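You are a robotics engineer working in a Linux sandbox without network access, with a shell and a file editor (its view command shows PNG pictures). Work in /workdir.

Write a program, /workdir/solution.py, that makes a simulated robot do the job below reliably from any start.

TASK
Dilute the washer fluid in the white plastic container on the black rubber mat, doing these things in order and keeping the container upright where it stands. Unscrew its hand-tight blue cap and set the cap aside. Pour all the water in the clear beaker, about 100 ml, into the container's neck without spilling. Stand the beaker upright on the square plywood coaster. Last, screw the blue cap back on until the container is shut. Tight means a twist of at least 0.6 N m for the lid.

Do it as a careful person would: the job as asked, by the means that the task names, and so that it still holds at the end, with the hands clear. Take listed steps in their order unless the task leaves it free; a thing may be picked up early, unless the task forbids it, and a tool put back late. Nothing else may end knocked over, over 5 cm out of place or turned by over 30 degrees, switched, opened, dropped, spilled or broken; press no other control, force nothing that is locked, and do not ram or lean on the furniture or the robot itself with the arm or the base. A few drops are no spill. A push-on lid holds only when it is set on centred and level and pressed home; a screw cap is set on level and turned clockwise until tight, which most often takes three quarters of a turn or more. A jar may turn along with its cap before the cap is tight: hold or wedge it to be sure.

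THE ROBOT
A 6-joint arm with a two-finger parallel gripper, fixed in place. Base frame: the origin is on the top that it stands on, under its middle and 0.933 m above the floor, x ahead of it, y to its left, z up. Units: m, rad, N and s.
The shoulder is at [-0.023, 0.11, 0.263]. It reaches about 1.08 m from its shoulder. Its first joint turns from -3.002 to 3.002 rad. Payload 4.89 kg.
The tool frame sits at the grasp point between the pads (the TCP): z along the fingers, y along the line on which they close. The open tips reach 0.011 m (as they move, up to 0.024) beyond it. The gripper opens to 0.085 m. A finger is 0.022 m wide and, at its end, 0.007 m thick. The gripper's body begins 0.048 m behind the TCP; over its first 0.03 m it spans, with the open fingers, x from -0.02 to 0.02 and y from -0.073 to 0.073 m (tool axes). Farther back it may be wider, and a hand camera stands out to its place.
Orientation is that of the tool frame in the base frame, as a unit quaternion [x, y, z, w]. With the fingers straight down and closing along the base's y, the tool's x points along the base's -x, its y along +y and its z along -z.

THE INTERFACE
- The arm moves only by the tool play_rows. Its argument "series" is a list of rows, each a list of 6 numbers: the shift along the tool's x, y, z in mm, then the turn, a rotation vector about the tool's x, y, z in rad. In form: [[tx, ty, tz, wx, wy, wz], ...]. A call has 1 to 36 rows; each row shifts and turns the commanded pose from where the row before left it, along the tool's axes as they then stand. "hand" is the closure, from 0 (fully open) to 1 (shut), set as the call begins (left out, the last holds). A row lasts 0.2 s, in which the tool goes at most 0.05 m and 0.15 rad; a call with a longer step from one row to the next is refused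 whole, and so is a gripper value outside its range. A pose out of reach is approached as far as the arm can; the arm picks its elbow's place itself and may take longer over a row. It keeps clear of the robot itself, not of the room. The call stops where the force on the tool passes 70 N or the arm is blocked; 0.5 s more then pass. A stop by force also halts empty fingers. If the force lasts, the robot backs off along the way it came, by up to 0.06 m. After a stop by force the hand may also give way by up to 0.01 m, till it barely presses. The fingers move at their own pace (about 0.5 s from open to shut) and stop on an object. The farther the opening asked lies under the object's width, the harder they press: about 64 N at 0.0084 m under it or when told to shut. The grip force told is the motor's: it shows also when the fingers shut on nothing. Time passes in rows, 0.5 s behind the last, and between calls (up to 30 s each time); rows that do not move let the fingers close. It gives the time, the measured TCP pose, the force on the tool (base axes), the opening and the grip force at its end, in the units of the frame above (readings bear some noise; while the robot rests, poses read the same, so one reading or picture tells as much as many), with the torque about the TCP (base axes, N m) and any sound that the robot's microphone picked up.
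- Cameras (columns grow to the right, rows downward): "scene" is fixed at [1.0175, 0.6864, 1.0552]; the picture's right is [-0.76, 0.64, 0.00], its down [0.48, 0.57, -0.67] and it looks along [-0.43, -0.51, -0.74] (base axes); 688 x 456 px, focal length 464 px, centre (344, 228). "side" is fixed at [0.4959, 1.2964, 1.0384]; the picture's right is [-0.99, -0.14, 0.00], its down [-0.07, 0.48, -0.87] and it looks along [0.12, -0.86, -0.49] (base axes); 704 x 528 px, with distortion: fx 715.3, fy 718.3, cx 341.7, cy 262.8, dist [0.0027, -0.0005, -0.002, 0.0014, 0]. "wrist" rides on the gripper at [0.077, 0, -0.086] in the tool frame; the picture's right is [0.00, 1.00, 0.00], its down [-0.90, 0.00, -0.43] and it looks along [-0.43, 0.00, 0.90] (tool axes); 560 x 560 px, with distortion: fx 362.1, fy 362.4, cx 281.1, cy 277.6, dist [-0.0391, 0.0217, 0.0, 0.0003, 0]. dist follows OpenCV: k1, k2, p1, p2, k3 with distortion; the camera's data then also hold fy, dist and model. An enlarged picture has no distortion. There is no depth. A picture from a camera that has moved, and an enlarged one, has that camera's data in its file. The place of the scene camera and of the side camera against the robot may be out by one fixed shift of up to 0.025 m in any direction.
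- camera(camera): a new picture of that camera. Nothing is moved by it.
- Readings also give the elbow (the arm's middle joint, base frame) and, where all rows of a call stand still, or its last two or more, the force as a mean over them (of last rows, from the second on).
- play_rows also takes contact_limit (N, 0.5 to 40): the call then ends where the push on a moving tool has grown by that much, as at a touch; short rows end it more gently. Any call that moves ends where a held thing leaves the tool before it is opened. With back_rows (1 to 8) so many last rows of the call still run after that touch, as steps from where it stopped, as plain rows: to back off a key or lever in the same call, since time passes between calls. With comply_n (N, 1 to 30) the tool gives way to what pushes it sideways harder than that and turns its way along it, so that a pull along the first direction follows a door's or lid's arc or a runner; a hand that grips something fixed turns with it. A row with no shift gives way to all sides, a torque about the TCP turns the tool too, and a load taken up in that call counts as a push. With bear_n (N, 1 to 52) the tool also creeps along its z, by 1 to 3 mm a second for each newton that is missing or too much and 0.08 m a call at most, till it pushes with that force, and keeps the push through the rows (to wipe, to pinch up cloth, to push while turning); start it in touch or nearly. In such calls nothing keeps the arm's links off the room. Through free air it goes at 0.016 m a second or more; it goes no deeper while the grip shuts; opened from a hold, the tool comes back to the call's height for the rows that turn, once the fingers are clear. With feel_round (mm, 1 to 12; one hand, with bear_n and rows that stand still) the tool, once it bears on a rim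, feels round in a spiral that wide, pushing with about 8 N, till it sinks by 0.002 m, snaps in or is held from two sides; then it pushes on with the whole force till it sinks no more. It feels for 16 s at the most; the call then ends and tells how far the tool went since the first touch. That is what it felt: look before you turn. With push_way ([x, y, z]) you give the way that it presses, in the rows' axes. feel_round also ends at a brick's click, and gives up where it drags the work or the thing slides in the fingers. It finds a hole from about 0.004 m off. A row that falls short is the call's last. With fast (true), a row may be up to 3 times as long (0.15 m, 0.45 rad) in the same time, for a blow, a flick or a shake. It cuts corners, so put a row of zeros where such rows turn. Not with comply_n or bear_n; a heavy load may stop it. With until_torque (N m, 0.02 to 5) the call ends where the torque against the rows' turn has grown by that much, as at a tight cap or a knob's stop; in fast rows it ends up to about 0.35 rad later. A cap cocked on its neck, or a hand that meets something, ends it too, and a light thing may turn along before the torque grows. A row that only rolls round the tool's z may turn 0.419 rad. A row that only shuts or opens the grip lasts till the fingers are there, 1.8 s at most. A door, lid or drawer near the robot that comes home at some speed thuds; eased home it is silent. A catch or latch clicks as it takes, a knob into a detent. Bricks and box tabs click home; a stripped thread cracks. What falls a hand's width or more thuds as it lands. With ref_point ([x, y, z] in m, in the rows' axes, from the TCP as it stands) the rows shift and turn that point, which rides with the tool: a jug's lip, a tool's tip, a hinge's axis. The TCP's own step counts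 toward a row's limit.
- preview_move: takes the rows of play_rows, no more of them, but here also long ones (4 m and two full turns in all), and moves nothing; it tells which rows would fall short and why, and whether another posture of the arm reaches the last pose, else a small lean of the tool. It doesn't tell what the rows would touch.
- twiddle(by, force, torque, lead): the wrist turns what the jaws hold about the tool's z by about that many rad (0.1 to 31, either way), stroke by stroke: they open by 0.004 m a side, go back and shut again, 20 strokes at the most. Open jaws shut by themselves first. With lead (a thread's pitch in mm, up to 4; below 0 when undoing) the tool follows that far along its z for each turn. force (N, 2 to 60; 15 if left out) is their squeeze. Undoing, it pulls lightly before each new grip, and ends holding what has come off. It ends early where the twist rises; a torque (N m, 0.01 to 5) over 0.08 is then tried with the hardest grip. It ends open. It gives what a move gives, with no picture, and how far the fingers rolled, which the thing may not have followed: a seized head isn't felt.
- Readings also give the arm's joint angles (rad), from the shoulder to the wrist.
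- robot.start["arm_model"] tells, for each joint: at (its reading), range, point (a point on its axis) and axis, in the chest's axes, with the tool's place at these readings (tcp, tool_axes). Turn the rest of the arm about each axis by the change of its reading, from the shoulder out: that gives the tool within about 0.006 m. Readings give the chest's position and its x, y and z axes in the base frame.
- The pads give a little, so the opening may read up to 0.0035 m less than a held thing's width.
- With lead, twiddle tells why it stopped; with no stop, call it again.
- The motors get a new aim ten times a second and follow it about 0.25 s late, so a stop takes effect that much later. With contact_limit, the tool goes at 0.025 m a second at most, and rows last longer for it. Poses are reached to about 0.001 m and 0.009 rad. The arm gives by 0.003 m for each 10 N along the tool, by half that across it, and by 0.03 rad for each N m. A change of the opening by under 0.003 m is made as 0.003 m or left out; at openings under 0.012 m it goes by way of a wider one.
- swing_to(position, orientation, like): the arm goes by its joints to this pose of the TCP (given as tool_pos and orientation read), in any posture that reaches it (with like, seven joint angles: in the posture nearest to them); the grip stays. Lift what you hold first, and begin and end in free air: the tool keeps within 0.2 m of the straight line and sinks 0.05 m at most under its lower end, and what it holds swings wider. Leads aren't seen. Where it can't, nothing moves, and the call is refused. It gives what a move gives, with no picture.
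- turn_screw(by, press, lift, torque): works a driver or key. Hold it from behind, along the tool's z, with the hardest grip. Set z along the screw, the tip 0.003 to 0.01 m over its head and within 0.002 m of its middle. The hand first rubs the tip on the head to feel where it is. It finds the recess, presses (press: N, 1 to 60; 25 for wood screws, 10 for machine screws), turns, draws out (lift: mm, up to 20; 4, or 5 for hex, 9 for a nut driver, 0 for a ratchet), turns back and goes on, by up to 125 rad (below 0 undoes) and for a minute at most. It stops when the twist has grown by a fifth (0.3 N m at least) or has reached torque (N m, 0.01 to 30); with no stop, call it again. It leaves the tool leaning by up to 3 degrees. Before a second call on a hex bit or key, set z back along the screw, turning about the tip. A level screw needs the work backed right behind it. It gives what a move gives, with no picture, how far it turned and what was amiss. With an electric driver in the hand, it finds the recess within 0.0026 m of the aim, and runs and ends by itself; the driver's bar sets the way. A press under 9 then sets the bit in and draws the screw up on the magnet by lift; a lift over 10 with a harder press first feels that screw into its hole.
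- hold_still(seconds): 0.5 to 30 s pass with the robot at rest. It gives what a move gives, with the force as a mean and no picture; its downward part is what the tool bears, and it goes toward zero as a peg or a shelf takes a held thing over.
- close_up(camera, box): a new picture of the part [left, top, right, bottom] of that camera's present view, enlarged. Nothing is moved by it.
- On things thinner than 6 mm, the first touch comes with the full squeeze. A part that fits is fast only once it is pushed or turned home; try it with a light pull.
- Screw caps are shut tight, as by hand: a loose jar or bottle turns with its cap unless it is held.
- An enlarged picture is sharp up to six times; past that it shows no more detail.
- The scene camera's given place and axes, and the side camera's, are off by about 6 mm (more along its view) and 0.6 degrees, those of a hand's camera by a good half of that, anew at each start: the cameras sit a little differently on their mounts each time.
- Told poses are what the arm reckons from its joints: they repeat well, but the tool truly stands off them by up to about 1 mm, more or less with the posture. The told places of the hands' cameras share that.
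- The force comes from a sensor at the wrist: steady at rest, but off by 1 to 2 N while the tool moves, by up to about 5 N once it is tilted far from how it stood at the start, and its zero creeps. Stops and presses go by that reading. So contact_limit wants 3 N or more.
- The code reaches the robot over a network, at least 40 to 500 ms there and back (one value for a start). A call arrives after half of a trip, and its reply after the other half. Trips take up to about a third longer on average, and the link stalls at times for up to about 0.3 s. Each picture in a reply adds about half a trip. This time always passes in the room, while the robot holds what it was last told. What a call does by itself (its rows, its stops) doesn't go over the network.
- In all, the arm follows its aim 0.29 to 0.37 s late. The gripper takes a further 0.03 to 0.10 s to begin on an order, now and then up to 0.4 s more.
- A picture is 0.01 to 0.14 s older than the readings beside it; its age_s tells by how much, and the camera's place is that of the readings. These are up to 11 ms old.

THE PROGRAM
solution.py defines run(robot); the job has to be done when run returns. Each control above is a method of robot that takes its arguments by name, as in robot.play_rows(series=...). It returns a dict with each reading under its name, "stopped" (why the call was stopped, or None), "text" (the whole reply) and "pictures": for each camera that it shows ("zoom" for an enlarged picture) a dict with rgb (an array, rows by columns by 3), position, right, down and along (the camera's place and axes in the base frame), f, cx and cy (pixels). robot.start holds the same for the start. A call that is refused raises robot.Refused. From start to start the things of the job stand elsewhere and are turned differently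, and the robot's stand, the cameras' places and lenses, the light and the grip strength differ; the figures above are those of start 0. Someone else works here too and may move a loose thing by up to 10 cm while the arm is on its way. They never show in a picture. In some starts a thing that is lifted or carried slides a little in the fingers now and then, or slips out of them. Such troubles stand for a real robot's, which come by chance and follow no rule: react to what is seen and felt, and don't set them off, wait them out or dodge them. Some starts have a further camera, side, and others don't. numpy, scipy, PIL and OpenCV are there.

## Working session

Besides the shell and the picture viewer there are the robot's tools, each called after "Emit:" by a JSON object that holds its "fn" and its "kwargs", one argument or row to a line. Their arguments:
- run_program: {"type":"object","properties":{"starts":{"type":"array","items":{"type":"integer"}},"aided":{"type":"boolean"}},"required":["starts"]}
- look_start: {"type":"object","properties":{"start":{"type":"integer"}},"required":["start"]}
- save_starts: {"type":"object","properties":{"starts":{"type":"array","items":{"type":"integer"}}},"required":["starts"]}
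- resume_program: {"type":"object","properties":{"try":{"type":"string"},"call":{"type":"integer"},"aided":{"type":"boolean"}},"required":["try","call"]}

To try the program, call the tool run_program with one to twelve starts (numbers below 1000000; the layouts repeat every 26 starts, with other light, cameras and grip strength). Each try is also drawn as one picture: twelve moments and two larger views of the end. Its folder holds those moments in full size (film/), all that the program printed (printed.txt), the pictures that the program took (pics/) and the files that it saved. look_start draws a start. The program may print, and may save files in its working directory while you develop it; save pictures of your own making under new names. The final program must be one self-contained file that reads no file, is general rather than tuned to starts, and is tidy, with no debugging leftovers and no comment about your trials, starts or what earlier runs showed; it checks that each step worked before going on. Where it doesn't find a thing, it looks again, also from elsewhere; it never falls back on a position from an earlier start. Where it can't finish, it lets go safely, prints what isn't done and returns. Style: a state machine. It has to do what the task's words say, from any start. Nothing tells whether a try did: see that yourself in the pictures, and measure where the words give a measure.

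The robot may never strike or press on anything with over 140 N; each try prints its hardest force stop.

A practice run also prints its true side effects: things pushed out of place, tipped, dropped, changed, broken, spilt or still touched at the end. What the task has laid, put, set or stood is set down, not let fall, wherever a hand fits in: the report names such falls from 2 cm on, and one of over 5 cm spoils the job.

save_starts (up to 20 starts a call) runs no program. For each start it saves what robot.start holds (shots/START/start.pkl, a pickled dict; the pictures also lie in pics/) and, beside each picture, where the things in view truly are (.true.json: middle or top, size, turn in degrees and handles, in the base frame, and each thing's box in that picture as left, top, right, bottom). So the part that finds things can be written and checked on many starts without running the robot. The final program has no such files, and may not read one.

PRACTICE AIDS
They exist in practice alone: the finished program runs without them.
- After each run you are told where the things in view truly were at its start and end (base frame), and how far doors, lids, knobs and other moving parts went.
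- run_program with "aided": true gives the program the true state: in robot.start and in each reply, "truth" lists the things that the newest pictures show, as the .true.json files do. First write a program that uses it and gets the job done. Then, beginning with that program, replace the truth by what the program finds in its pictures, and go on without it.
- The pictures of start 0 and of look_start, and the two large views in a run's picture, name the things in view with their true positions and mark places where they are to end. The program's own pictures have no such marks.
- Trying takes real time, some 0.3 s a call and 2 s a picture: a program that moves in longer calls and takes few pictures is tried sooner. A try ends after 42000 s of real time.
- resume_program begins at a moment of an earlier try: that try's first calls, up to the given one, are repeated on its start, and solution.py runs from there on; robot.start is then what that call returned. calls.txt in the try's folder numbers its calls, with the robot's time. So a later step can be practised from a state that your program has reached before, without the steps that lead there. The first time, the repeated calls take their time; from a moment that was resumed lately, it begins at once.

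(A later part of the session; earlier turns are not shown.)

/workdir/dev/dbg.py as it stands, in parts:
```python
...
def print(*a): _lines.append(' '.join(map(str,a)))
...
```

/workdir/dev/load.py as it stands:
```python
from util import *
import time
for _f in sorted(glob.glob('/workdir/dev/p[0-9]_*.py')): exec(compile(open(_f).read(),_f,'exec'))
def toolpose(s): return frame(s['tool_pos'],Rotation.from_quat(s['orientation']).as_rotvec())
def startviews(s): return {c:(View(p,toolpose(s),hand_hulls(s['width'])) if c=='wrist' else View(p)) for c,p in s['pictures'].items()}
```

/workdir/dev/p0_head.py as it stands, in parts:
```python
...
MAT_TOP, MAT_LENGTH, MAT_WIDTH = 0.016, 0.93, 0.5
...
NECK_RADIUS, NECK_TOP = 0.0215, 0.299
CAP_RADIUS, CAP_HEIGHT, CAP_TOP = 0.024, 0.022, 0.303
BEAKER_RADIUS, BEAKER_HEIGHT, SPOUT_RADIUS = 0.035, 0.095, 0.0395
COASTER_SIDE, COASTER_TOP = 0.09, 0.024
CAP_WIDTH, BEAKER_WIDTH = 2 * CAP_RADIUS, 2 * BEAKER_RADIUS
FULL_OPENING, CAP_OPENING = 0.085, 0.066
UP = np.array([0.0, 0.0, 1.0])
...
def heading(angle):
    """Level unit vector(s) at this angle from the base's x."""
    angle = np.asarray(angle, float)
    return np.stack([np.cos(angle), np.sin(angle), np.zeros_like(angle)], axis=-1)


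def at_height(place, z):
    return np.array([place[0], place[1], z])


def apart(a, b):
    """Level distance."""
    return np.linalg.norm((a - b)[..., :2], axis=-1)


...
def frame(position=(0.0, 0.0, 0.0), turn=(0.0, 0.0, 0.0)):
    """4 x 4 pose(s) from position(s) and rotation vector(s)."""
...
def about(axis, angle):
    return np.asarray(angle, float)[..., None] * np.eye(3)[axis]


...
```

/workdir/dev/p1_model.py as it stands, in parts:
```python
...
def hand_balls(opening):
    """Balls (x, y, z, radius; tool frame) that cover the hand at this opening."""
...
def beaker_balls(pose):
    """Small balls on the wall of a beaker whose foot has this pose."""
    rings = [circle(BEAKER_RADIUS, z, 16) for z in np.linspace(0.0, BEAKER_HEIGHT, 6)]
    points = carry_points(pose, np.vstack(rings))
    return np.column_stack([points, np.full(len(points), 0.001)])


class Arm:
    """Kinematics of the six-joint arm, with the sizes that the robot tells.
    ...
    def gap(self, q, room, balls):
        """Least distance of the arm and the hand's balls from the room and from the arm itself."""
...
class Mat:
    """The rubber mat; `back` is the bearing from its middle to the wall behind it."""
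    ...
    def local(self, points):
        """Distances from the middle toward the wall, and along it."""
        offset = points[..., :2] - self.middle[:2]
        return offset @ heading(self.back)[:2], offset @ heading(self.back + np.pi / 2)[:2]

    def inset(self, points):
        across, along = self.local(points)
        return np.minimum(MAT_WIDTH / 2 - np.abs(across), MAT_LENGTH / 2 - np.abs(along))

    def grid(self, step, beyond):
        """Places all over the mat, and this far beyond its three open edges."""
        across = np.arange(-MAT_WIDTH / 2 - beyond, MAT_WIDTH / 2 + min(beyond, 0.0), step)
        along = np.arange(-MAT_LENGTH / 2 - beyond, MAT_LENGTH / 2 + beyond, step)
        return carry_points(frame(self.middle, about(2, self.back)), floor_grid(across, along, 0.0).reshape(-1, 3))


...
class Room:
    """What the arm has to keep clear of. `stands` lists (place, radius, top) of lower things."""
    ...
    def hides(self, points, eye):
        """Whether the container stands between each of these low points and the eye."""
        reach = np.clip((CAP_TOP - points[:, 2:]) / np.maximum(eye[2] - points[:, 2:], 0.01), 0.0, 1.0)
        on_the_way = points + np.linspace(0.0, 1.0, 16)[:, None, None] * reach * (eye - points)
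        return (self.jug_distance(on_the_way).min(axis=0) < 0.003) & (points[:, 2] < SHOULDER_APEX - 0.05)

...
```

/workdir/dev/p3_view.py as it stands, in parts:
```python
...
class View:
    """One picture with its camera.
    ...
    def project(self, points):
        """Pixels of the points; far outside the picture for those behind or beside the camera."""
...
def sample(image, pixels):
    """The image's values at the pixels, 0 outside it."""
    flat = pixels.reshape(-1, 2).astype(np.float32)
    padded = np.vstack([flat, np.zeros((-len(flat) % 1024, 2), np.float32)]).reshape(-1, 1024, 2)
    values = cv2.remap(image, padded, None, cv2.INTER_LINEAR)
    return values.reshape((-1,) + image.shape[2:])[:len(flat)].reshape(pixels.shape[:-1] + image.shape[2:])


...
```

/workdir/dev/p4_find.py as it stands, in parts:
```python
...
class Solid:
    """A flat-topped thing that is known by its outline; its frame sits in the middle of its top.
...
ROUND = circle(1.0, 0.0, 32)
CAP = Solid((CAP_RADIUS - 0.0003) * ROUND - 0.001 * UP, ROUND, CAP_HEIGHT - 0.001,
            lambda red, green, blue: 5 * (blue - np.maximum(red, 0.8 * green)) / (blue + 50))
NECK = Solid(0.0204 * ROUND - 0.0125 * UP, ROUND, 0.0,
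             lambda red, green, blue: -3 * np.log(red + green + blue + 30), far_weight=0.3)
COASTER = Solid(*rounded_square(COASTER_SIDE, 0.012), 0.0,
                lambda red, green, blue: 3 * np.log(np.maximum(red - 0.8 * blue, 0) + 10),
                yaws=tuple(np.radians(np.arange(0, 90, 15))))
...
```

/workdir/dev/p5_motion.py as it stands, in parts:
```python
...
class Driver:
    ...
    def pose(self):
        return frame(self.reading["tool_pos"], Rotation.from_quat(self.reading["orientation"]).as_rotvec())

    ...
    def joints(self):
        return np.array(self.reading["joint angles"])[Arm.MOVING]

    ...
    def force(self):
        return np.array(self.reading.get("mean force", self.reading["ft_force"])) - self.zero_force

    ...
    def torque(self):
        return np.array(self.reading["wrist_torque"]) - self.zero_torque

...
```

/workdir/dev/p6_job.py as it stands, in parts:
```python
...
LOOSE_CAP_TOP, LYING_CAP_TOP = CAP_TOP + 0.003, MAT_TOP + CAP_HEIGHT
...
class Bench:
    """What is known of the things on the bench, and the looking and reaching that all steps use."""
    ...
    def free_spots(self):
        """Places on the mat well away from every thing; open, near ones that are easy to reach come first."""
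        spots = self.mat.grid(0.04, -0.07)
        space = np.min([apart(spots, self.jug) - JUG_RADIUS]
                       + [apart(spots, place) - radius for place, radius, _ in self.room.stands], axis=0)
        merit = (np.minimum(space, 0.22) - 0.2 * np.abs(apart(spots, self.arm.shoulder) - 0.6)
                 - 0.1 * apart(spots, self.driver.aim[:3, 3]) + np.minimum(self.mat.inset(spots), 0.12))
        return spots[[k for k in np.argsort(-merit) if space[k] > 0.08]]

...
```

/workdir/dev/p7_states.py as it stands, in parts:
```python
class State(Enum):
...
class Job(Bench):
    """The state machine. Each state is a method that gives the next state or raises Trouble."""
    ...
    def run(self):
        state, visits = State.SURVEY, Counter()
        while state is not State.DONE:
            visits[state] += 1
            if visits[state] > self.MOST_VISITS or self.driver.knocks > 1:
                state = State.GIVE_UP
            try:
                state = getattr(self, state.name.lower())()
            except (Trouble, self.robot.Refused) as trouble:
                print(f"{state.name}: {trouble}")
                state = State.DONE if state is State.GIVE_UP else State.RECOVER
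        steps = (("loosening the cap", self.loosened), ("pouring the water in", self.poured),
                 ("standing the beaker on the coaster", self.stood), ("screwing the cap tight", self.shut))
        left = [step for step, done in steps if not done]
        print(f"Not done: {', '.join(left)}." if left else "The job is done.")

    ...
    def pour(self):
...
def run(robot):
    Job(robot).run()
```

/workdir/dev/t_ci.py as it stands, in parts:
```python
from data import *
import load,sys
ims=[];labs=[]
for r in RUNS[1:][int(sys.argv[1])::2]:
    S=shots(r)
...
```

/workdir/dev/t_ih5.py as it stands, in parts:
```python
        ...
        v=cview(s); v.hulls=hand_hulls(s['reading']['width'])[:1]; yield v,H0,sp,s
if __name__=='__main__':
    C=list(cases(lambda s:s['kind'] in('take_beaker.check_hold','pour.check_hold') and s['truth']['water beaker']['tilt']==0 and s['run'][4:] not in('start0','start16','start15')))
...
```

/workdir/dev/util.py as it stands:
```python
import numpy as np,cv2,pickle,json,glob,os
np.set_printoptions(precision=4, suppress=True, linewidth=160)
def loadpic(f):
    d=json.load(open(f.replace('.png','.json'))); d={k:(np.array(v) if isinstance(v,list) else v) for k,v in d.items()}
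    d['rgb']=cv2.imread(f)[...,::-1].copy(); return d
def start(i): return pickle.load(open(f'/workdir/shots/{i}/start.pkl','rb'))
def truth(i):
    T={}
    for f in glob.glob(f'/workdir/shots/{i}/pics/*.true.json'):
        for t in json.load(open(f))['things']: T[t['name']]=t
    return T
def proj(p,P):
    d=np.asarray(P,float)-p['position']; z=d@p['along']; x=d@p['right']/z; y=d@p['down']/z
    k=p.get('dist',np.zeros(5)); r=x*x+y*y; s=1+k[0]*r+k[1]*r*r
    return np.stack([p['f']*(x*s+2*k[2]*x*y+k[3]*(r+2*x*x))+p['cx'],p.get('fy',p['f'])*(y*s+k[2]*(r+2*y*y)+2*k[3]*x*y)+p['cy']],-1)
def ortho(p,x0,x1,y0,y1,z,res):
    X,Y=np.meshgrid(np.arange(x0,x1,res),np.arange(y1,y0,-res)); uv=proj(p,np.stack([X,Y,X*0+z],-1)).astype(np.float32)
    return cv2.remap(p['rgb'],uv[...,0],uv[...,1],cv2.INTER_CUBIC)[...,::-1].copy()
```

```bash
cd /workdir/dev; cat > x4.py <<'E'
from load import *
M=pickle.load(open('mats.pkl','rb'))
for i in range(40):
    T=truth(i); s=start(i); arm=Arm(s)
    if i==0: print(T)
    m=Mat(*M[i])
    def g(n):
        if n not in T: return 'none'
        c=np.array(T[n]['centre']); return '%s (%.2f %.2f) d%.2f'%(c[:2],*m.local(c),apart(c,arm.shoulder))
    print(i,'sh',arm.shoulder[:2].round(3),'mat',m.middle[:2].round(2),round(np.degrees(m.back)),'jug',g('washer fluid container'),'bk',g('water beaker'),'co',g('blank coaster'),'tool',np.round(s['tool_pos'],2))
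E
python x4.py
```

```text
{'washer fluid container': {'name': 'washer fluid container', 'centre': [0.59, 0.055, 0.158], 'size': [0.185, 0.128, 0.283], 'yaw': -138.0, 'tilt': 0, 'foot_top_z': [0.016, 0.299], 'handles': [[0.533, 0.003, 0.198]], 'box': [279, 193, 340, 301]}, 'water beaker': {'name': 'water beaker', 'centre': [0.883, 0.225, 0.064], 'size': [0.075, 0.071, 0.095], 'yaw': 8.0, 'tilt': 0, 'foot_top_z': [0.016, 0.111], 'box': [234, 352, 272, 400]}, 'blank coaster': {'name': 'blank coaster', 'centre': [0.988, 0.153, 0.02], 'size': [0.09, 0.09, 0.008], 'yaw': 128.0, 'tilt': 0, 'foot_top_z': [0.016, 0.024], 'box': [175, 367, 226, 412]}}
0 sh [0.06 0.  ] mat [ 0.77 -0.05] 315 jug [0.59  0.055] (-0.20 -0.05) d0.53 bk [0.883 0.225] (-0.12 0.27) d0.85 co [0.988 0.153] (0.01 0.30) d0.94 tool [0.24 0.3  0.58]
1 sh [0.06 0.  ] mat [ 0.5  -0.58] 270 jug [ 0.222 -0.423] (-0.16 -0.28) d0.45 bk [ 0.85  -0.444] (-0.14 0.35) d0.91 co [ 0.668 -0.769] (0.19 0.17) d0.98 tool [-0.01 -0.51  0.51]
2 sh [0.06 0.  ] mat [ 0.53 -0.58] 271 jug [ 0.345 -0.472] (-0.11 -0.18) d0.55 bk [ 0.764 -0.48 ] (-0.10 0.23) d0.85 co [ 0.593 -0.761] (0.18 0.06) d0.93 tool [ 0.29 -0.25  0.6 ]
3 sh [ 0.06 -0.  ] mat [ 0.52 -0.79] 270 jug [ 0.331 -0.734] (-0.05 -0.19) d0.78 bk [ 0.521 -0.576] (-0.21 0.00) d0.74 co [ 0.597 -0.699] (-0.09 0.08) d0.88 tool [ 0.33 -0.2   0.59]
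4 sh [ 0.06 -0.  ] mat [ 0.78 -0.03] 316 jug [ 0.578 -0.235] (0.00 -0.29) d0.57 bk [0.81  0.257] (-0.18 0.23) d0.79 co [0.915 0.023] (0.06 0.13) d0.86 tool [ 0.51 -0.17  0.59]
5 sh [ 0.06 -0.  ] mat [ 0.52 -0.57] 270 jug [ 0.218 -0.544] (-0.03 -0.31) d0.57 bk [ 0.615 -0.595] (0.02 0.09) d0.81 co [ 0.863 -0.561] (-0.01 0.34) d0.98 tool [ 0.29 -0.37  0.57]
6 sh [ 0.06 -0.  ] mat [ 0.52 -0.57] 270 jug [ 0.551 -0.654] (0.09 0.03) d0.82 bk [ 0.69  -0.356] (-0.21 0.17) d0.72 co [ 0.898 -0.546] (-0.02 0.38) d1.00 tool [ 0.29 -0.26  0.63]
7 sh [ 0.06 -0.  ] mat [ 0.84 -0.1 ] 315 jug [ 0.578 -0.155] (-0.15 -0.22) d0.54 bk [ 0.827 -0.061] (-0.04 0.02) d0.77 co [0.915 0.205] (-0.16 0.27) d0.88 tool [ 0.47 -0.19  0.55]
8 sh [0.06 0.  ] mat [0.77 0.03] 315 jug [ 0.535 -0.027] (-0.13 -0.20) d0.48 bk [1.014 0.289] (-0.01 0.36) d1.00 co [0.89  0.012] (0.09 0.07) d0.83 tool [ 0.54 -0.14  0.55]
9 sh [0.06 0.  ] mat [ 0.52 -0.55] 269 jug [ 0.298 -0.458] (-0.09 -0.22) d0.52 bk [ 0.881 -0.374] (-0.19 0.36) d0.90 co [ 0.657 -0.565] (0.01 0.14) d0.82 tool [ 0.28 -0.27  0.58]
10 sh [0.06 0.  ] mat [0.77 0.12] 91 jug [0.853 0.286] (0.16 -0.08) d0.84 bk [0.764 0.01 ] (-0.11 0.01) d0.70 co [0.354 0.198] (0.08 0.42) d0.35 tool [ 0.39 -0.03  0.62]
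11 sh [0.06 0.  ] mat [0.84 0.12] 90 jug [0.861 0.23 ] (0.11 -0.02) d0.83 bk [ 0.58  -0.034] (-0.15 0.26) d0.52 co [0.469 0.329] (0.21 0.37) d0.52 tool [ 0.38 -0.07  0.64]
12 sh [0.06 0.  ] mat [ 0.53 -0.57] 268 jug [ 0.334 -0.592] (0.03 -0.19) d0.65 bk [ 0.676 -0.526] (-0.04 0.15) d0.81 co [ 0.862 -0.626] (0.05 0.34) d1.02 tool [ 0.45 -0.16  0.55]
13 sh [0.06 0.  ] mat [0.77 0.18] 92 jug [0.792 0.326] (0.14 -0.03) d0.80 bk [ 0.418 -0.031] (-0.20 0.36) d0.36 co [0.369 0.26 ] (0.09 0.40) d0.40 tool [0.38 0.28 0.53]
14 sh [0.06 0.  ] mat [ 0.5  -0.67] 270 jug [ 0.215 -0.62 ] (-0.05 -0.28) d0.64 bk [ 0.811 -0.62 ] (-0.05 0.31) d0.97 co [ 0.64 -0.67] (0.00 0.14) d0.89 tool [ 0.5  -0.17  0.56]
15 sh [0.06 0.  ] mat [ 0.51 -0.66] 270 jug [ 0.354 -0.531] (-0.13 -0.15) d0.61 bk [ 0.545 -0.491] (-0.17 0.04) d0.69 co [ 0.548 -0.79 ] (0.13 0.04) d0.93 tool [ 0.5  -0.18  0.55]
16 sh [0.06 0.  ] mat [ 0.77 -0.04] 315 jug [ 0.614 -0.237] (0.03 -0.25) d0.60 bk [0.913 0.099] (0.00 0.20) d0.86 co [ 0.882 -0.082] (0.11 0.05) d0.83 tool [ 0.46 -0.11  0.61]
17 sh [0.06 0.  ] mat [ 0.78 -0.04] 315 jug [ 0.646 -0.214] (0.03 -0.22) d0.62 bk [0.89  0.272] (-0.15 0.29) d0.87 co [ 0.98  -0.027] (0.13 0.15) d0.92 tool [ 0.4  -0.21  0.6 ]
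18 sh [ 0.06 -0.  ] mat [ 0.5  -0.56] 270 jug [ 0.326 -0.502] (-0.06 -0.18) d0.57 bk [ 0.638 -0.683] (0.12 0.14) d0.89 co [ 0.808 -0.659] (0.10 0.31) d1.00 tool [-0.01 -0.47  0.56]
19 sh [ 0.06 -0.  ] mat [0.83 0.12] 90 jug [0.873 0.029] (-0.09 -0.04) d0.81 bk [0.71  0.164] (0.04 0.12) d0.67 co [ 0.513 -0.02 ] (-0.14 0.32) d0.45 tool [0.45 0.08 0.56]
20 sh [ 0.06 -0.  ] mat [ 0.78 -0.03] 315 jug [ 0.754 -0.134] (0.05 -0.09) d0.71 bk [1.044 0.193] (0.02 0.34) d1.00 co [0.93  0.095] (0.01 0.19) d0.88 tool [ 0.29 -0.25  0.63]
21 sh [ 0.06 -0.  ] mat [0.77 0.03] 315 jug [0.53  0.018] (-0.16 -0.18) d0.47 bk [0.811 0.358] (-0.20 0.26) d0.83 co [1.006 0.109] (0.11 0.22) d0.95 tool [0.35 0.17 0.61]
22 sh [ 0.06 -0.  ] mat [ 0.51 -0.68] 270 jug [ 0.243 -0.714] (0.03 -0.27) d0.74 bk [ 0.48  -0.555] (-0.12 -0.03) d0.70 co [ 0.582 -0.686] (0.01 0.07) d0.86 tool [ 0.05 -0.47  0.51]
23 sh [0.06 0.  ] mat [ 0.76 -0.03] 315 jug [ 0.613 -0.238] (0.04 -0.25) d0.60 bk [0.7   0.139] (-0.16 0.08) d0.65 co [1.056 0.144] (0.09 0.33) d1.01 tool [0.47 0.09 0.54]
24 sh [ 0.06 -0.  ] mat [0.86 0.03] 314 jug [ 0.72  -0.064] (-0.03 -0.16) d0.66 bk [0.962 0.243] (-0.08 0.23) d0.93 co [1.012 0.357] (-0.13 0.34) d1.02 tool [0.35 0.16 0.58]
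25 sh [0.06 0.  ] mat [0.88 0.07] 90 jug [ 0.818 -0.02 ] (-0.09 0.06) d0.76 bk [ 0.543 -0.002] (-0.07 0.34) d0.48 co [0.601 0.244] (0.18 0.28) d0.59 tool [0.42 0.16 0.55]
26 sh [0.06 0.  ] mat [ 0.77 -0.03] 315 jug [0.59  0.055] (-0.19 -0.07) d0.53 bk [0.883 0.225] (-0.10 0.26) d0.85 co [0.988 0.153] (0.02 0.28) d0.94 tool [ 0.36 -0.26  0.6 ]
27 sh [0.06 0.  ] mat [ 0.54 -0.56] 269 jug [ 0.222 -0.423] (-0.13 -0.32) d0.45 bk [ 0.85  -0.444] (-0.13 0.31) d0.91 co [ 0.668 -0.769] (0.20 0.13) d0.98 tool [ 0.45 -0.14  0.55]
28 sh [ 0.06 -0.  ] mat [ 0.54 -0.58] 270 jug [ 0.345 -0.472] (-0.11 -0.20) d0.55 bk [ 0.764 -0.48 ] (-0.10 0.22) d0.85 co [ 0.593 -0.761] (0.18 0.05) d0.93 tool [ 0.38 -0.28  0.57]
29 sh [ 0.06 -0.  ] mat [ 0.51 -0.79] 270 jug [ 0.331 -0.734] (-0.06 -0.18) d0.78 bk [ 0.521 -0.576] (-0.22 0.01) d0.74 co [ 0.597 -0.699] (-0.09 0.09) d0.88 tool [ 0.02 -0.47  0.56]
30 sh [0.06 0.  ] mat [ 0.76 -0.04] 316 jug [ 0.578 -0.235] (0.00 -0.27) d0.57 bk [0.81  0.257] (-0.17 0.25) d0.79 co [0.915 0.023] (0.07 0.15) d0.86 tool [ 0.47 -0.05  0.58]
31 sh [ 0.06 -0.  ] mat [ 0.52 -0.57] 270 jug [ 0.218 -0.544] (-0.03 -0.30) d0.57 bk [ 0.615 -0.595] (0.03 0.10) d0.81 co [ 0.863 -0.561] (-0.01 0.34) d0.98 tool [ 0.24 -0.3   0.62]
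32 sh [0.06 0.  ] mat [ 0.54 -0.58] 270 jug [ 0.551 -0.654] (0.07 0.01) d0.82 bk [ 0.69  -0.356] (-0.23 0.15) d0.72 co [ 0.898 -0.546] (-0.04 0.36) d1.00 tool [ 0.11 -0.47  0.62]
33 sh [0.06 0.  ] mat [ 0.84 -0.1 ] 315 jug [ 0.578 -0.155] (-0.14 -0.22) d0.54 bk [ 0.827 -0.061] (-0.03 0.02) d0.77 co [0.915 0.205] (-0.16 0.27) d0.88 tool [ 0.46 -0.11  0.6 ]
34 sh [0.06 0.  ] mat [0.79 0.03] 315 jug [ 0.535 -0.027] (-0.14 -0.22) d0.48 bk [1.014 0.289] (-0.02 0.34) d1.00 co [0.89  0.012] (0.09 0.06) d0.83 tool [ 0.52 -0.    0.55]
35 sh [0.06 0.  ] mat [ 0.53 -0.58] 270 jug [ 0.298 -0.458] (-0.12 -0.24) d0.52 bk [ 0.881 -0.375] (-0.20 0.35) d0.90 co [ 0.657 -0.565] (-0.01 0.12) d0.82 tool [ 0.36 -0.25  0.56]
36 sh [ 0.06 -0.  ] mat [0.78 0.14] 90 jug [0.853 0.286] (0.14 -0.07) d0.84 bk [0.764 0.01 ] (-0.13 0.02) d0.70 co [0.354 0.198] (0.05 0.43) d0.35 tool [0.47 0.04 0.53]
37 sh [0.06 0.  ] mat [0.82 0.14] 90 jug [0.861 0.23 ] (0.09 -0.04) d0.83 bk [ 0.58  -0.034] (-0.17 0.24) d0.52 co [0.469 0.329] (0.19 0.35) d0.52 tool [0.38 0.28 0.56]
38 sh [0.06 0.  ] mat [ 0.51 -0.59] 270 jug [ 0.334 -0.592] (-0.00 -0.18) d0.65 bk [ 0.676 -0.526] (-0.07 0.17) d0.81 co [ 0.862 -0.626] (0.03 0.35) d1.02 tool [ 0.41 -0.24  0.64]
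39 sh [ 0.06 -0.  ] mat [0.78 0.18] 92 jug [0.792 0.326] (0.15 -0.02) d0.80 bk [ 0.418 -0.031] (-0.20 0.36) d0.36 co [0.369 0.26 ] (0.09 0.40) d0.40 tool [0.38 0.09 0.63]
```

```bash
cd /workdir/dev; cat > ksim.py <<'E'
"""Kinematic stand-in: the real state machine + planning, with truth eyes and toy contacts."""
import os; os.environ['OMP_NUM_THREADS']=os.environ['OPENBLAS_NUM_THREADS']='1'
from load import *
import sys, traceback, builtins, copy
cv2.setNumThreads(1)
MATS=pickle.load(open('/workdir/dev/mats.pkl','rb'))
LOG=[]
def print(*a): LOG.append(' '.join(map(str,a)))
class Refused(Exception): pass
class W: pass
class Fake:
    Refused=Refused
    def __init__(s,seed,mode,trouble):
        rng=s.rng=np.random.default_rng(seed); i=seed%40; st=start(i); T=truth(i)
        s.arm=Arm(st); s.wide=copy.deepcopy(s.arm); s.wide.low-=0.05; s.wide.high+=0.05; s.wide.low[1]=-1.6; s.wide.low[2]=0.04; s.wide.high[2]=2.85
        s.mat=Mat(*MATS[i]); g=lambda n,z:at_height(T[n]['centre'],z)
        s.jug,s.bk,s.co=g('washer fluid container',CAP_TOP),g('water beaker',MAT_TOP),g('blank coaster',COASTER_TOP); s.spout=np.radians(T['water beaker']['yaw']+180)
        if mode:
            spots=s.mat.grid(0.01,0.0)
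            while True:
                if mode==1: j,b,c=(p+r*rng.random()**.5*heading(rng.uniform(0,7)) for p,r in((s.jug,.06),(s.bk,.1),(s.co,.1)))
                else: j,b,c=(at_height(spots[rng.integers(len(spots))],z) for z in(CAP_TOP,MAT_TOP,COASTER_TOP))
                d=lambda p:apart(p,s.arm.shoulder)
                if .44<d(j)<.85 and .35<d(b)<1.02 and .35<d(c)<1.03 and apart(j,b)>.24 and apart(j,c)>.24 and apart(b,c)>.12 and s.mat.inset(j)>.06 and s.mat.inset(b)>.03 and s.mat.inset(c)>.04 and s.mat.local(b)[0]<.14 and s.mat.local(j)[0]<.17: break
            s.jug,s.bk,s.co,s.spout=j,b,c,rng.uniform(-np.pi,np.pi)
        s.desc='jug %s bk %s co %s spout %.0f'%(s.jug[:2],s.bk[:2],s.co[:2],np.degrees(s.spout))
        s.pose=toolpose(st); s.mount=np.linalg.inv(s.pose)@View(st['pictures']['wrist']).pose; s.pic=st['pictures']
        s.cap=s.jug.copy(); s.thread=4.6; s.held=None; s.width=0.0853; s.clock=0; s.water=True; s.F=np.zeros(3); s.M=0.0; s.worst=(1,''); s.calls=0; s.on=True
        s.trouble=trouble; s.moves=[]; s.state=''; s.start=dict(st); s.left=2 if trouble else 0; s.looks=0
    def reply(s,stopped=None):
        q=s.wide.joints(s.pose); s.calls+=1
        return {'tool_pos':s.pose[:3,3].tolist(),'orientation':Rotation.from_matrix(s.pose[:3,:3]).as_quat().tolist(),'width':s.width,'joint angles':np.insert(q,2,0).tolist(),'ft_force':(s.F+(0 if s.water else 1.0)*UP).tolist(),'wrist_torque':[0,0,s.M],'stopped':stopped}
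    def hold_still(s,seconds): s.clock+=seconds+1; return s.reply()
    def camera(s,camera):
        s.looks+=1
        if camera!='wrist': return {'pictures':{camera:s.pic[camera]}}
        c=s.pose@s.mount
        return {'pictures':{'wrist':dict(s.pic['wrist'],right=c[:3,0],down=c[:3,1],along=c[:3,2],position=c[:3,3])}}
    def room(s):
        st=[(s.co,COASTER_SIDE/2,COASTER_TOP)]
        if s.held is None or s.held[0]!='bk':
            if not(apart(s.pose[:3,3],s.bk)<0.06 and s.pose[2,3]<.2): st.append((s.bk,BEAKER_RADIUS,s.bk[2]+BEAKER_HEIGHT))
        return Room(s.mat,s.jug,tuple(st),-0.005,MAT_TOP-0.004)
    def play_rows(s,series,hand=None,contact_limit=None,until_torque=None,bear_n=None,feel_round=None):
        R=np.array(series); 
        if not(1<=len(R)<=36) or np.isnan(R).any(): raise Refused('rows')
        for r in R:
            if np.linalg.norm(r[:3])>50 or np.linalg.norm(r[3:])>(0.419 if np.abs(r[:5]).max()<1e-9 else 0.15): raise Refused('step')
        s.clock+=0.2*len(R)+1; tcp=s.pose[:3,3]; stopped=None
        if hand is not None:
            want=FULL_OPENING*(1-hand)
            if want>s.width+0.002:
                if s.held and s.held[0]=='cap' and apart(s.cap,s.jug)<0.005: s.on=True
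                if s.held and s.held[0]=='bk':
                    s.bk[2]=COASTER_TOP if apart(s.bk,s.co)<.045 else MAT_TOP
                s.held=None; s.width=want; s.F=np.zeros(3); s.M=0.0
            elif s.held is None:
                if np.linalg.norm(tcp-s.cap)<0.012 and want<CAP_WIDTH: s.held=('cap',np.linalg.inv(s.pose)@frame(s.cap)); s.width=0.0475
                elif apart(tcp,s.bk)<0.02 and tcp[2]<s.bk[2]+.09 and want<BEAKER_WIDTH: s.held=('bk',np.linalg.inv(s.pose)@frame(s.bk,about(2,s.spout))); s.width=0.072
                else: s.width=want
        if s.left and len(R)>15 and np.abs(R[:,:3]).sum()>200 and s.rng.random()<0.04:
            names=[n for n in('bk','co','cap') if not(s.held and s.held[0]==n) and not(n=='cap' and s.on) and not(n=='co' and apart(s.bk,s.co)<.06) and apart(getattr(s,n),tcp)>.12]
            if names:
                n=names[s.rng.integers(len(names))]
                for _ in range(50):
                    p=getattr(s,n)+s.rng.uniform(.03,.1)*heading(s.rng.uniform(0,7))
                    if s.mat.inset(p)>.04 and apart(p,s.jug)>.2 and apart(p,s.arm.shoulder)<1.04 and all(apart(p,getattr(s,o))>.11 for o in('bk','co','cap') if o!=n):
                        if n=='bk': p[2]=MAT_TOP
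                        setattr(s,n,p); s.left-=1; print('   ~moved',n,p); break
        for r in R:
            new=s.pose@frame(r[:3]/1000,r[3:]); q=s.wide.joints(new)
            if np.isnan(q).any(): print('   ~short'); s.worst=min(s.worst,(-1,s.state+' short')); break
            if s.held and s.held[0]=='cap' and s.on:
                if s.thread>0 or r[5]>0:
                    s.thread+=r[5]; s.M=max(0,(s.thread-4.5)*2.5) if r[5]>=0 else 0
                    if until_torque and s.M>until_torque: stopped='torque'
                if s.thread>0: s.F=np.array([0,0,-8.0*(r[2]<0)]) if r[2] else s.F; new[2,3]=s.pose[2,3]; s.cap[2]=CAP_TOP if s.thread>2 else LOOSE_CAP_TOP
                else:
                    s.thread=0; s.F=np.zeros(3)
                    if r[2]<0: s.on=False
            elif s.held:
                thing=new@s.held[1]; p=thing[:3,3]
                ground=(COASTER_TOP if apart(p,s.co)<.045 else MAT_TOP) if s.held[0]=='bk' else LOOSE_CAP_TOP if apart(p,s.jug)<.02 else LYING_CAP_TOP
                s.F=np.zeros(3)
                if p[2]<ground-1e-4 and thing[2,2]>.9:
                    new[2,3]+=ground-p[2]; p[2]=ground; s.F=4.0*UP
                    if contact_limit: stopped='touch'
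                if s.held[0]=='bk':
                    s.bk=p.copy(); s.spout=np.arctan2(thing[1,0],thing[0,0])
                    if thing[2,2]<-.1: s.water=False
                else: s.cap=p.copy()
                if s.left and .004<p[2]-ground<.04 and ground<.1 and s.rng.random()<0.01:
                    s.left-=1; p=at_height(p,ground)+(0.003 if s.held[0]=='bk' else 0.02)*s.rng.normal(size=3)*[1,1,0]; setattr(s,s.held[0],p); print('   ~slip',s.held[0]); s.held=None; s.width=0.0; stopped='left'
            s.pose=new
            balls=hand_balls(min(s.width,FULL_OPENING)); room=s.room()
            if s.held and s.held[0]=='bk' and s.bk[2]>.035: balls=np.vstack([balls,beaker_balls(s.held[1])])
            if apart(new[:3,3],s.jug)<.01: room=room.without_jug
            s.worst=min(s.worst,(round(float(s.wide.gap(q[None],room,balls)[0]),4),s.state))
            if stopped: break
        return s.reply(stopped)
    def sees(s,views,p,r):
        room=Room(s.mat,s.jug)
        for v in views:
            if sample(v.usable,v.project(p+r*ROUND)).mean()>0.6 and not room.hides(p[None],v.position)[0] and np.linalg.norm(v.position-p)<0.75: return True
        return False
F=None
def _solid(self,views,room,z):
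    n=0.001*F.rng.normal(size=3)*[1,1,0]
    if self is CAP: p,r=F.cap,CAP_RADIUS; ok=abs(p[2]-z)<.012 and not(F.held and F.held[0]=='cap')
    elif self is NECK: p,r=at_height(F.jug,NECK_TOP),NECK_RADIUS; ok=not F.on
    else: p,r=F.co,.045; ok=True
    if self is COASTER and F.held and apart(F.bk,F.co)<.03: return frame(p+n)
    return frame(at_height(p+n,z)) if ok and F.sees(views,p,r) else None
Solid.find=_solid
def find_beaker(views,room,coaster):
    return frame(F.bk+0.001*F.rng.normal(size=3)*[1,1,0],about(2,F.spout+.03*F.rng.normal())) if F.sees(views,F.bk+.05*UP,.035) else None
def beaker_in_hand(view,hold):
    x=F.rng.normal(size=3)*[.003,.0007,.0015]
    return replace(hold,beaker=hold.beaker@frame(x,about(1,.02*F.rng.normal())))
def cap_slide(v,h): return np.zeros(3)
def find_mat(views,guess=None): return F.mat
def blue_spots(v,z): return [at_height(F.jug,z)]
def fit_mount(views,top):
    n=sum(sample(v.usable,v.project(F.jug+.029*ROUND)).mean()>.8 for v in views)
    return (np.zeros(6),F.jug.copy()) if n>=4 else None
def _named(f,n):
    def wrapped(s):
        F.state=n; print(n); return f(s)
    return wrapped
for _s in State:
    if _s is not State.DONE: setattr(Job,_s.name.lower(),_named(getattr(Job,_s.name.lower()),_s.name))
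_tip=Bench.tip
def tip(s,pour,az):
    print('   pour pitch %.0f spout %.0f side %.0f fall %.3f'%(np.degrees(np.arcsin(-s.hold.beaker[2,2])),np.degrees(s.hold.spout),np.degrees(pour.side),pour.fall)); return _tip(s,pour,az)
Bench.tip=tip
def one(a):
    global F
    seed,mode,trouble=a; LOG.clear(); F=Fake(seed,mode,trouble); t=time.time()
    try: Job(F).run()
    except Exception: print(traceback.format_exc())
    ok=LOG[-1]=='The job is done.' and apart(F.bk,F.co)<.02 and F.on and not F.water
    odd=[l for l in LOG if ': ' in l or '~' in l]
    return ok,F.worst[0],'%d %s t=%.0f looks %d cpu %.0f worst %s %s | %s\n%s'%(seed,'ok' if ok else 'FAIL',F.clock,F.looks,time.time()-t,F.worst,F.desc,[l for l in LOG if 'pour pitch' in l][-1:],''.join('      '+l[:400]+'\n' for l in odd[:7])),list(LOG)
if __name__=='__main__':
    from multiprocessing import Pool
    mode,trouble=int(sys.argv[1]),int(sys.argv[2]); seeds=eval(sys.argv[3]); bad=0
    with Pool(2) as P:
        for ok,w,text,log in P.imap(one,[(k,mode,trouble) for k in seeds]):
            bad+=not ok; builtins.print(text,end='',flush=True)
            if len(seeds)==1: builtins.print('\n'.join(log))
    builtins.print('failed',bad,'of',len(seeds))
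E
timeout 500 python ksim.py 0 0 "[22]"
```

```text
22 FAIL t=614 looks 90 cpu 27 worst (0.0126, 'CALIBRATE') jug [ 0.243 -0.714] bk [ 0.48  -0.555] co [ 0.582 -0.686] spout 69 | []
CALIBRATE: the views of the cap do not agree
CALIBRATE: the views of the cap do not agree
CALIBRATE: the views of the cap do not agree
CALIBRATE: the views of the cap do not agree
CALIBRATE: the views of the cap do not agree
CALIBRATE: the views of the cap do not agree
CALIBRATE: the views of the cap do not agree
CALIBRATE: the views of the cap do not agree
CALIBRATE: the views of the cap do not agree
CALIBRATE: the views of the cap do not agree
Not done: loosening the cap, pouring the water in, standing the beaker on the coaster, screwing the cap tight.
SURVEY
CALIBRATE
RECOVER
CALIBRATE
RECOVER
CALIBRATE
RECOVER
CALIBRATE
RECOVER
CALIBRATE
RECOVER
CALIBRATE
RECOVER
CALIBRATE
RECOVER
CALIBRATE
RECOVER
CALIBRATE
RECOVER
CALIBRATE
RECOVER
GIVE_UP
failed 1 of 1
```

```bash
cd /workdir/dev; python - <<'E'
s=open('ksim.py').read()
s=s.replace("def _named(f,n):","import load\nfor _n in ('find_beaker','beaker_in_hand','cap_slide','find_mat','blue_spots','fit_mount','print'): setattr(load,_n,globals()[_n])\ndef _named(f,n):")
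open('ksim.py','w').write(s)
E
timeout 500 python ksim.py 0 0 "[22]"
```

```text
22 ok t=394 looks 30 cpu 6 worst (0.0033, 'SET_CAP_ASIDE') jug [ 0.243 -0.714] bk [ 0.48  -0.555] co [ 0.582 -0.686] spout 69 | ['   pour pitch 58 spout -17 side -17 fall 0.011']
SURVEY
CALIBRATE
FIND_THINGS
UNSCREW
SET_CAP_ASIDE
TAKE_BEAKER
POUR
   pour pitch 58 spout -17 side -17 fall 0.011
STAND_BEAKER
CHECK_BEAKER
FETCH_CAP
SET_CAP_ON
SCREW_DOWN
TIGHTEN
The job is done.
failed 0 of 1
```

```bash
cd /workdir/dev; python - <<'E'
s=open('p6_job.py').read()
old='''        merit = (np.minimum(space, 0.22) - 0.2 * np.abs(apart(spots, self.arm.shoulder) - 0.6)
                 - 0.1 * apart(spots, self.driver.aim[:3, 3]) + np.minimum(self.mat.inset(spots), 0.12))
'''
new='''        stretch = np.abs(apart(spots, self.arm.shoulder) - 0.58)
        merit = (np.minimum(space, 0.22) + np.minimum(self.mat.inset(spots), 0.12) - 0.2 * stretch
                 - 3 * np.maximum(stretch - 0.18, 0.0) - 0.1 * apart(spots, self.driver.aim[:3, 3]))
'''
assert old in s
open('p6_job.py','w').write(s.replace(old,new))
E
timeout 580 python ksim.py 0 0 "range(40)" | cut -c1-210
```

```text
0 ok t=392 looks 30 cpu 8 worst (-0.0077, 'CALIBRATE') jug [0.59  0.055] bk [0.883 0.225] co [0.988 0.153] spout 188 | ['   pour pitch 70 spout 58 side 58 fall 0.013']
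1 ok t=387 looks 30 cpu 13 worst (-0.0048, 'CALIBRATE') jug [ 0.222 -0.423] bk [ 0.85  -0.444] co [ 0.668 -0.769] spout 262 | ['   pour pitch 50 spout 10 side 10 fall 0.010']
2 ok t=420 looks 30 cpu 8 worst (0.0033, 'SET_CAP_ASIDE') jug [ 0.345 -0.472] bk [ 0.764 -0.48 ] co [ 0.593 -0.761] spout 63 | ['   pour pitch 69 spout 1 side 1 fall 0.011']
3 ok t=395 looks 30 cpu 12 worst (0.0033, 'SET_CAP_ASIDE') jug [ 0.331 -0.734] bk [ 0.521 -0.576] co [ 0.597 -0.699] spout 26 | ['   pour pitch 60 spout 38 side 38 fall 0.010']
4 ok t=400 looks 30 cpu 8 worst (0.0033, 'SET_CAP_ASIDE') jug [ 0.578 -0.235] bk [0.81  0.257] co [0.915 0.023] spout 252 | ['   pour pitch 61 spout -0 side -0 fall 0.011']
5 ok t=406 looks 30 cpu 8 worst (0.0033, 'SET_CAP_ASIDE') jug [ 0.218 -0.544] bk [ 0.615 -0.595] co [ 0.863 -0.561] spout 244 | ['   pour pitch 50 spout -4 side -4 fall 0.011']
6 ok t=409 looks 30 cpu 9 worst (0.0033, 'SET_CAP_ASIDE') jug [ 0.551 -0.654] bk [ 0.69  -0.356] co [ 0.898 -0.546] spout 77 | ['   pour pitch 48 spout -6 side -6 fall 0.011']
7 ok t=388 looks 30 cpu 9 worst (0.0033, 'SET_CAP_ASIDE') jug [ 0.578 -0.155] bk [ 0.827 -0.061] co [0.915 0.205] spout 305 | ['   pour pitch 52 spout 37 side 37 fall 0.010']
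8 ok t=399 looks 30 cpu 8 worst (0.0033, 'SET_CAP_ASIDE') jug [ 0.535 -0.027] bk [1.014 0.289] co [0.89  0.012] spout 17 | ['   pour pitch 50 spout 14 side 14 fall 0.010']
9 ok t=394 looks 30 cpu 8 worst (0.0032, 'POUR') jug [ 0.298 -0.458] bk [ 0.881 -0.374] co [ 0.657 -0.565] spout 259 | ['   pour pitch 70 spout -1 side -1 fall 0.011']
10 ok t=388 looks 27 cpu 10 worst (0.0033, 'SET_CAP_ASIDE') jug [0.853 0.286] bk [0.764 0.01 ] co [0.354 0.198] spout 72 | ['   pour pitch 39 spout 56 side 56 fall 0.010']
11 ok t=410 looks 30 cpu 9 worst (0.0033, 'SET_CAP_ASIDE') jug [0.861 0.23 ] bk [ 0.58  -0.034] co [0.469 0.329] spout 160 | ['   pour pitch 41 spout 38 side 38 fall 0.010']
12 ok t=399 looks 30 cpu 9 worst (0.0033, 'SET_CAP_ASIDE') jug [ 0.334 -0.592] bk [ 0.676 -0.526] co [ 0.862 -0.626] spout 72 | ['   pour pitch 59 spout 1 side 1 fall 0.011']
13 ok t=411 looks 30 cpu 11 worst (0.0033, 'SET_CAP_ASIDE') jug [0.792 0.326] bk [ 0.418 -0.031] co [0.369 0.26 ] spout 96 | ['   pour pitch 49 spout 178 side -45 fall 0.013']
14 FAIL t=268 looks 20 cpu 5 worst (-1, 'PARK_BEAKER short') jug [ 0.215 -0.62 ] bk [ 0.811 -0.62 ] co [ 0.64 -0.67] spout 236 | ['   pour pitch 51 spout -23 side -23 fall 0.011']
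         ~short
      POUR: the arm did not arrive (it fell short)
         ~short
      PARK_BEAKER: the arm did not arrive (it fell short)
         ~short
      PARK_BEAKER: the arm did not arrive (it fell short)
         ~short
15 ok t=489 looks 37 cpu 13 worst (0.0033, 'SET_CAP_ASIDE') jug [ 0.354 -0.531] bk [ 0.545 -0.491] co [ 0.548 -0.79 ] spout 23 | ['   pour pitch 60 spout -69 side -69 fall 0.028']
      POUR: there is no room to pour as the beaker sits now
16 ok t=387 looks 30 cpu 24 worst (0.0033, 'SET_CAP_ASIDE') jug [ 0.614 -0.237] bk [0.913 0.099] co [ 0.882 -0.082] spout 351 | ['   pour pitch 40 spout 1 side 1 fall 0.011']
17 ok t=394 looks 30 cpu 8 worst (0.0033, 'SET_CAP_ASIDE') jug [ 0.646 -0.214] bk [0.89  0.272] co [ 0.98  -0.027] spout 232 | ['   pour pitch 51 spout -66 side -66 fall 0.015']
18 ok t=395 looks 30 cpu 8 worst (-0.0091, 'CALIBRATE') jug [ 0.326 -0.502] bk [ 0.638 -0.683] co [ 0.808 -0.659] spout 266 | ['   pour pitch 48 spout 30 side 30 fall 0.010']
19 FAIL t=291 looks 20 cpu 60 worst (-1, 'PARK_BEAKER short') jug [0.873 0.029] bk [0.71  0.164] co [ 0.513 -0.02 ] spout 152 | ['   pour pitch 40 spout 177 side 0 fall 0.013']
      STAND_BEAKER: there is no free way for the arm
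         ~short
      PARK_BEAKER: the arm did not arrive (it fell short)
         ~short
      PARK_BEAKER: the arm did not arrive (it fell short)
         ~short
      PARK_BEAKER: the arm did not arrive (it fell short)
20 ok t=401 looks 30 cpu 39 worst (0.0033, 'SET_CAP_ASIDE') jug [ 0.754 -0.134] bk [1.044 0.193] co [0.93  0.095] spout 297 | ['   pour pitch 40 spout -30 side -30 fall 0.010']
21 ok t=452 looks 36 cpu 9 worst (0.0033, 'SET_CAP_ASIDE') jug [0.53  0.018] bk [0.811 0.358] co [1.006 0.109] spout 279 | ['   pour pitch 70 spout -1 side -1 fall 0.011']
22 ok t=392 looks 30 cpu 9 worst (0.0033, 'SET_CAP_ASIDE') jug [ 0.243 -0.714] bk [ 0.48  -0.555] co [ 0.582 -0.686] spout 69 | ['   pour pitch 58 spout -17 side -17 fall 0.011']
23 ok t=386 looks 30 cpu 8 worst (0.002, 'POUR') jug [ 0.613 -0.238] bk [0.7   0.139] co [1.056 0.144] spout 1 | ['   pour pitch 59 spout 2 side 2 fall 0.011']
24 FAIL t=237 looks 20 cpu 22 worst (-1, 'POUR short') jug [ 0.72  -0.064] bk [0.962 0.243] co [1.012 0.357] spout 311 | ['   pour pitch 49 spout -1 side -1 fall 0.011']
         ~short
      POUR: the arm did not arrive (it fell short)
      PARK_BEAKER: there is no place for the beaker
      PARK_BEAKER: there is no place for the beaker
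      PARK_BEAKER: there is no place for the beaker
      PARK_BEAKER: there is no place for the beaker
      PARK_BEAKER: there is no place for the beaker
25 ok t=408 looks 30 cpu 11 worst (0.0033, 'SET_CAP_ASIDE') jug [ 0.818 -0.02 ] bk [ 0.543 -0.002] co [0.601 0.244] spout 80 | ['   pour pitch 38 spout -4 side -4 fall 0.011']
26 ok t=393 looks 30 cpu 7 worst (0.0033, 'SET_CAP_ASIDE') jug [0.59  0.055] bk [0.883 0.225] co [0.988 0.153] spout 188 | ['   pour pitch 70 spout 64 side 64 fall 0.028']
27 ok t=415 looks 30 cpu 11 worst (0.0033, 'SET_CAP_ASIDE') jug [ 0.222 -0.423] bk [ 0.85  -0.444] co [ 0.668 -0.769] spout 262 | ['   pour pitch 49 spout -2 side -2 fall 0.011']
28 ok t=396 looks 30 cpu 9 worst (0.0033, 'SET_CAP_ASIDE') jug [ 0.345 -0.472] bk [ 0.764 -0.48 ] co [ 0.593 -0.761] spout 63 | ['   pour pitch 69 spout 0 side 0 fall 0.011']
29 ok t=401 looks 30 cpu 9 worst (0.0033, 'SET_CAP_ASIDE') jug [ 0.331 -0.734] bk [ 0.521 -0.576] co [ 0.597 -0.699] spout 26 | ['   pour pitch 61 spout 32 side 32 fall 0.010']
30 ok t=406 looks 30 cpu 8 worst (0.0033, 'SET_CAP_ASIDE') jug [ 0.578 -0.235] bk [0.81  0.257] co [0.915 0.023] spout 252 | ['   pour pitch 60 spout -0 side -0 fall 0.011']
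31 ok t=406 looks 30 cpu 8 worst (0.0033, 'SET_CAP_ASIDE') jug [ 0.218 -0.544] bk [ 0.615 -0.595] co [ 0.863 -0.561] spout 244 | ['   pour pitch 51 spout -3 side -3 fall 0.011']
32 ok t=412 looks 33 cpu 9 worst (0.0033, 'SET_CAP_ASIDE') jug [ 0.551 -0.654] bk [ 0.69  -0.356] co [ 0.898 -0.546] spout 77 | ['   pour pitch 50 spout -24 side -24 fall 0.011']
33 ok t=391 looks 30 cpu 9 worst (0.0033, 'SET_CAP_ASIDE') jug [ 0.578 -0.155] bk [ 0.827 -0.061] co [0.915 0.205] spout 305 | ['   pour pitch 50 spout 41 side 41 fall 0.011']
34 ok t=390 looks 30 cpu 7 worst (0.0033, 'SET_CAP_ASIDE') jug [ 0.535 -0.027] bk [1.014 0.289] co [0.89  0.012] spout 17 | ['   pour pitch 49 spout 17 side 17 fall 0.011']
35 ok t=406 looks 30 cpu 8 worst (0.0033, 'SET_CAP_ASIDE') jug [ 0.298 -0.458] bk [ 0.881 -0.375] co [ 0.657 -0.565] spout 259 | ['   pour pitch 80 spout -2 side -2 fall 0.011']
36 ok t=401 looks 30 cpu 23 worst (0.0033, 'SET_CAP_ASIDE') jug [0.853 0.286] bk [0.764 0.01 ] co [0.354 0.198] spout 72 | ['   pour pitch 41 spout -54 side -54 fall 0.012']
37 ok t=489 looks 37 cpu 17 worst (0.0033, 'SET_CAP_ASIDE') jug [0.861 0.23 ] bk [ 0.58  -0.034] co [0.469 0.329] spout 160 | ['   pour pitch 41 spout -40 side -40 fall 0.011']
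      POUR: there is no room to pour as the beaker sits now
38 ok t=389 looks 30 cpu 7 worst (0.0033, 'SET_CAP_ASIDE') jug [ 0.334 -0.592] bk [ 0.676 -0.526] co [ 0.862 -0.626] spout 72 | ['   pour pitch 61 spout 1 side 1 fall 0.011']
39 ok t=400 looks 30 cpu 9 worst (0.0033, 'SET_CAP_ASIDE') jug [0.792 0.326] bk [ 0.418 -0.031] co [0.369 0.26 ] spout 96 | ['   pour pitch 51 spout 178 side 45 fall 0.013']
failed 3 of 40
```

```bash
cd /workdir/dev; python - <<'E'
s=open('ksim.py').read()
s=s.replace("if np.isnan(q).any(): print('   ~short');","if np.isnan(q).any(): print('   ~short',s.wide.joints(s.pose),r);")
open('ksim.py','w').write(s)
E
for k in 14 24 19; do timeout 580 python ksim.py 0 0 "[$k]" | cut -c1-210 | sed -n '9,32p'; done
```

```text
SURVEY
CALIBRATE
FIND_THINGS
UNSCREW
SET_CAP_ASIDE
TAKE_BEAKER
POUR
   pour pitch 51 spout -23 side -23 fall 0.011
   ~short [-1.3618  0.9193  0.2139  0.6944  1.9701  2.5303] [-0.7944 -0.5442  1.0465  0.0172 -0.0521 -0.0141]
POUR: the arm did not arrive (it fell short)
RECOVER
PARK_BEAKER
   ~short [-1.3618  0.9517  0.1349  0.6476  1.9701  2.5303] [-2.9461  0.2373 -4.468  -0.      0.     -0.    ]
PARK_BEAKER: the arm did not arrive (it fell short)
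RECOVER
PARK_BEAKER
   ~short [-1.3618  0.9691  0.0946  0.6248  1.9701  2.5303] [-1.9641  0.1582 -2.9787 -0.      0.     -0.    ]
PARK_BEAKER: the arm did not arrive (it fell short)
RECOVER
PARK_BEAKER
   ~short [-1.3618  0.9691  0.0946  0.6248  1.9701  2.5303] [-0.982   0.0791 -1.4893 -0.      0.     -0.    ]
PARK_BEAKER: the arm did not arrive (it fell short)
RECOVER
PARK_BEAKER
SURVEY
CALIBRATE
FIND_THINGS
UNSCREW
SET_CAP_ASIDE
TAKE_BEAKER
POUR
   pour pitch 49 spout -1 side -1 fall 0.011
   ~short [-0.1078  0.8829  0.287   0.7878  1.9517  2.3994] [-1.8853 -0.0171  0.092   0.0007 -0.0757 -0.0006]
POUR: the arm did not arrive (it fell short)
RECOVER
PARK_BEAKER
PARK_BEAKER: there is no place for the beaker
RECOVER
PARK_BEAKER
PARK_BEAKER: there is no place for the beaker
RECOVER
PARK_BEAKER
PARK_BEAKER: there is no place for the beaker
RECOVER
PARK_BEAKER
PARK_BEAKER: there is no place for the beaker
RECOVER
PARK_BEAKER
SURVEY
CALIBRATE
FIND_THINGS
UNSCREW
SET_CAP_ASIDE
TAKE_BEAKER
POUR
   pour pitch 40 spout 177 side 0 fall 0.013
STAND_BEAKER
STAND_BEAKER: there is no free way for the arm
RECOVER
PARK_BEAKER
   ~short [0.1556 1.0787 0.1553 1.0435 2.4499 1.8162] [-5.5686  0.     -4.4734  0.     -0.     -0.    ]
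PARK_BEAKER: the arm did not arrive (it fell short)
RECOVER
PARK_BEAKER
   ~short [0.1556 1.1224 0.0517 0.9836 2.4499 1.8162] [-4.1765  0.     -3.355   0.     -0.      0.    ]
PARK_BEAKER: the arm did not arrive (it fell short)
RECOVER
PARK_BEAKER
   ~short [0.1556 1.1224 0.0517 0.9836 2.4499 1.8162] [-1.3922  0.     -1.1183  0.     -0.      0.    ]
PARK_BEAKER: the arm did not arrive (it fell short)
RECOVER
PARK_BEAKER
```

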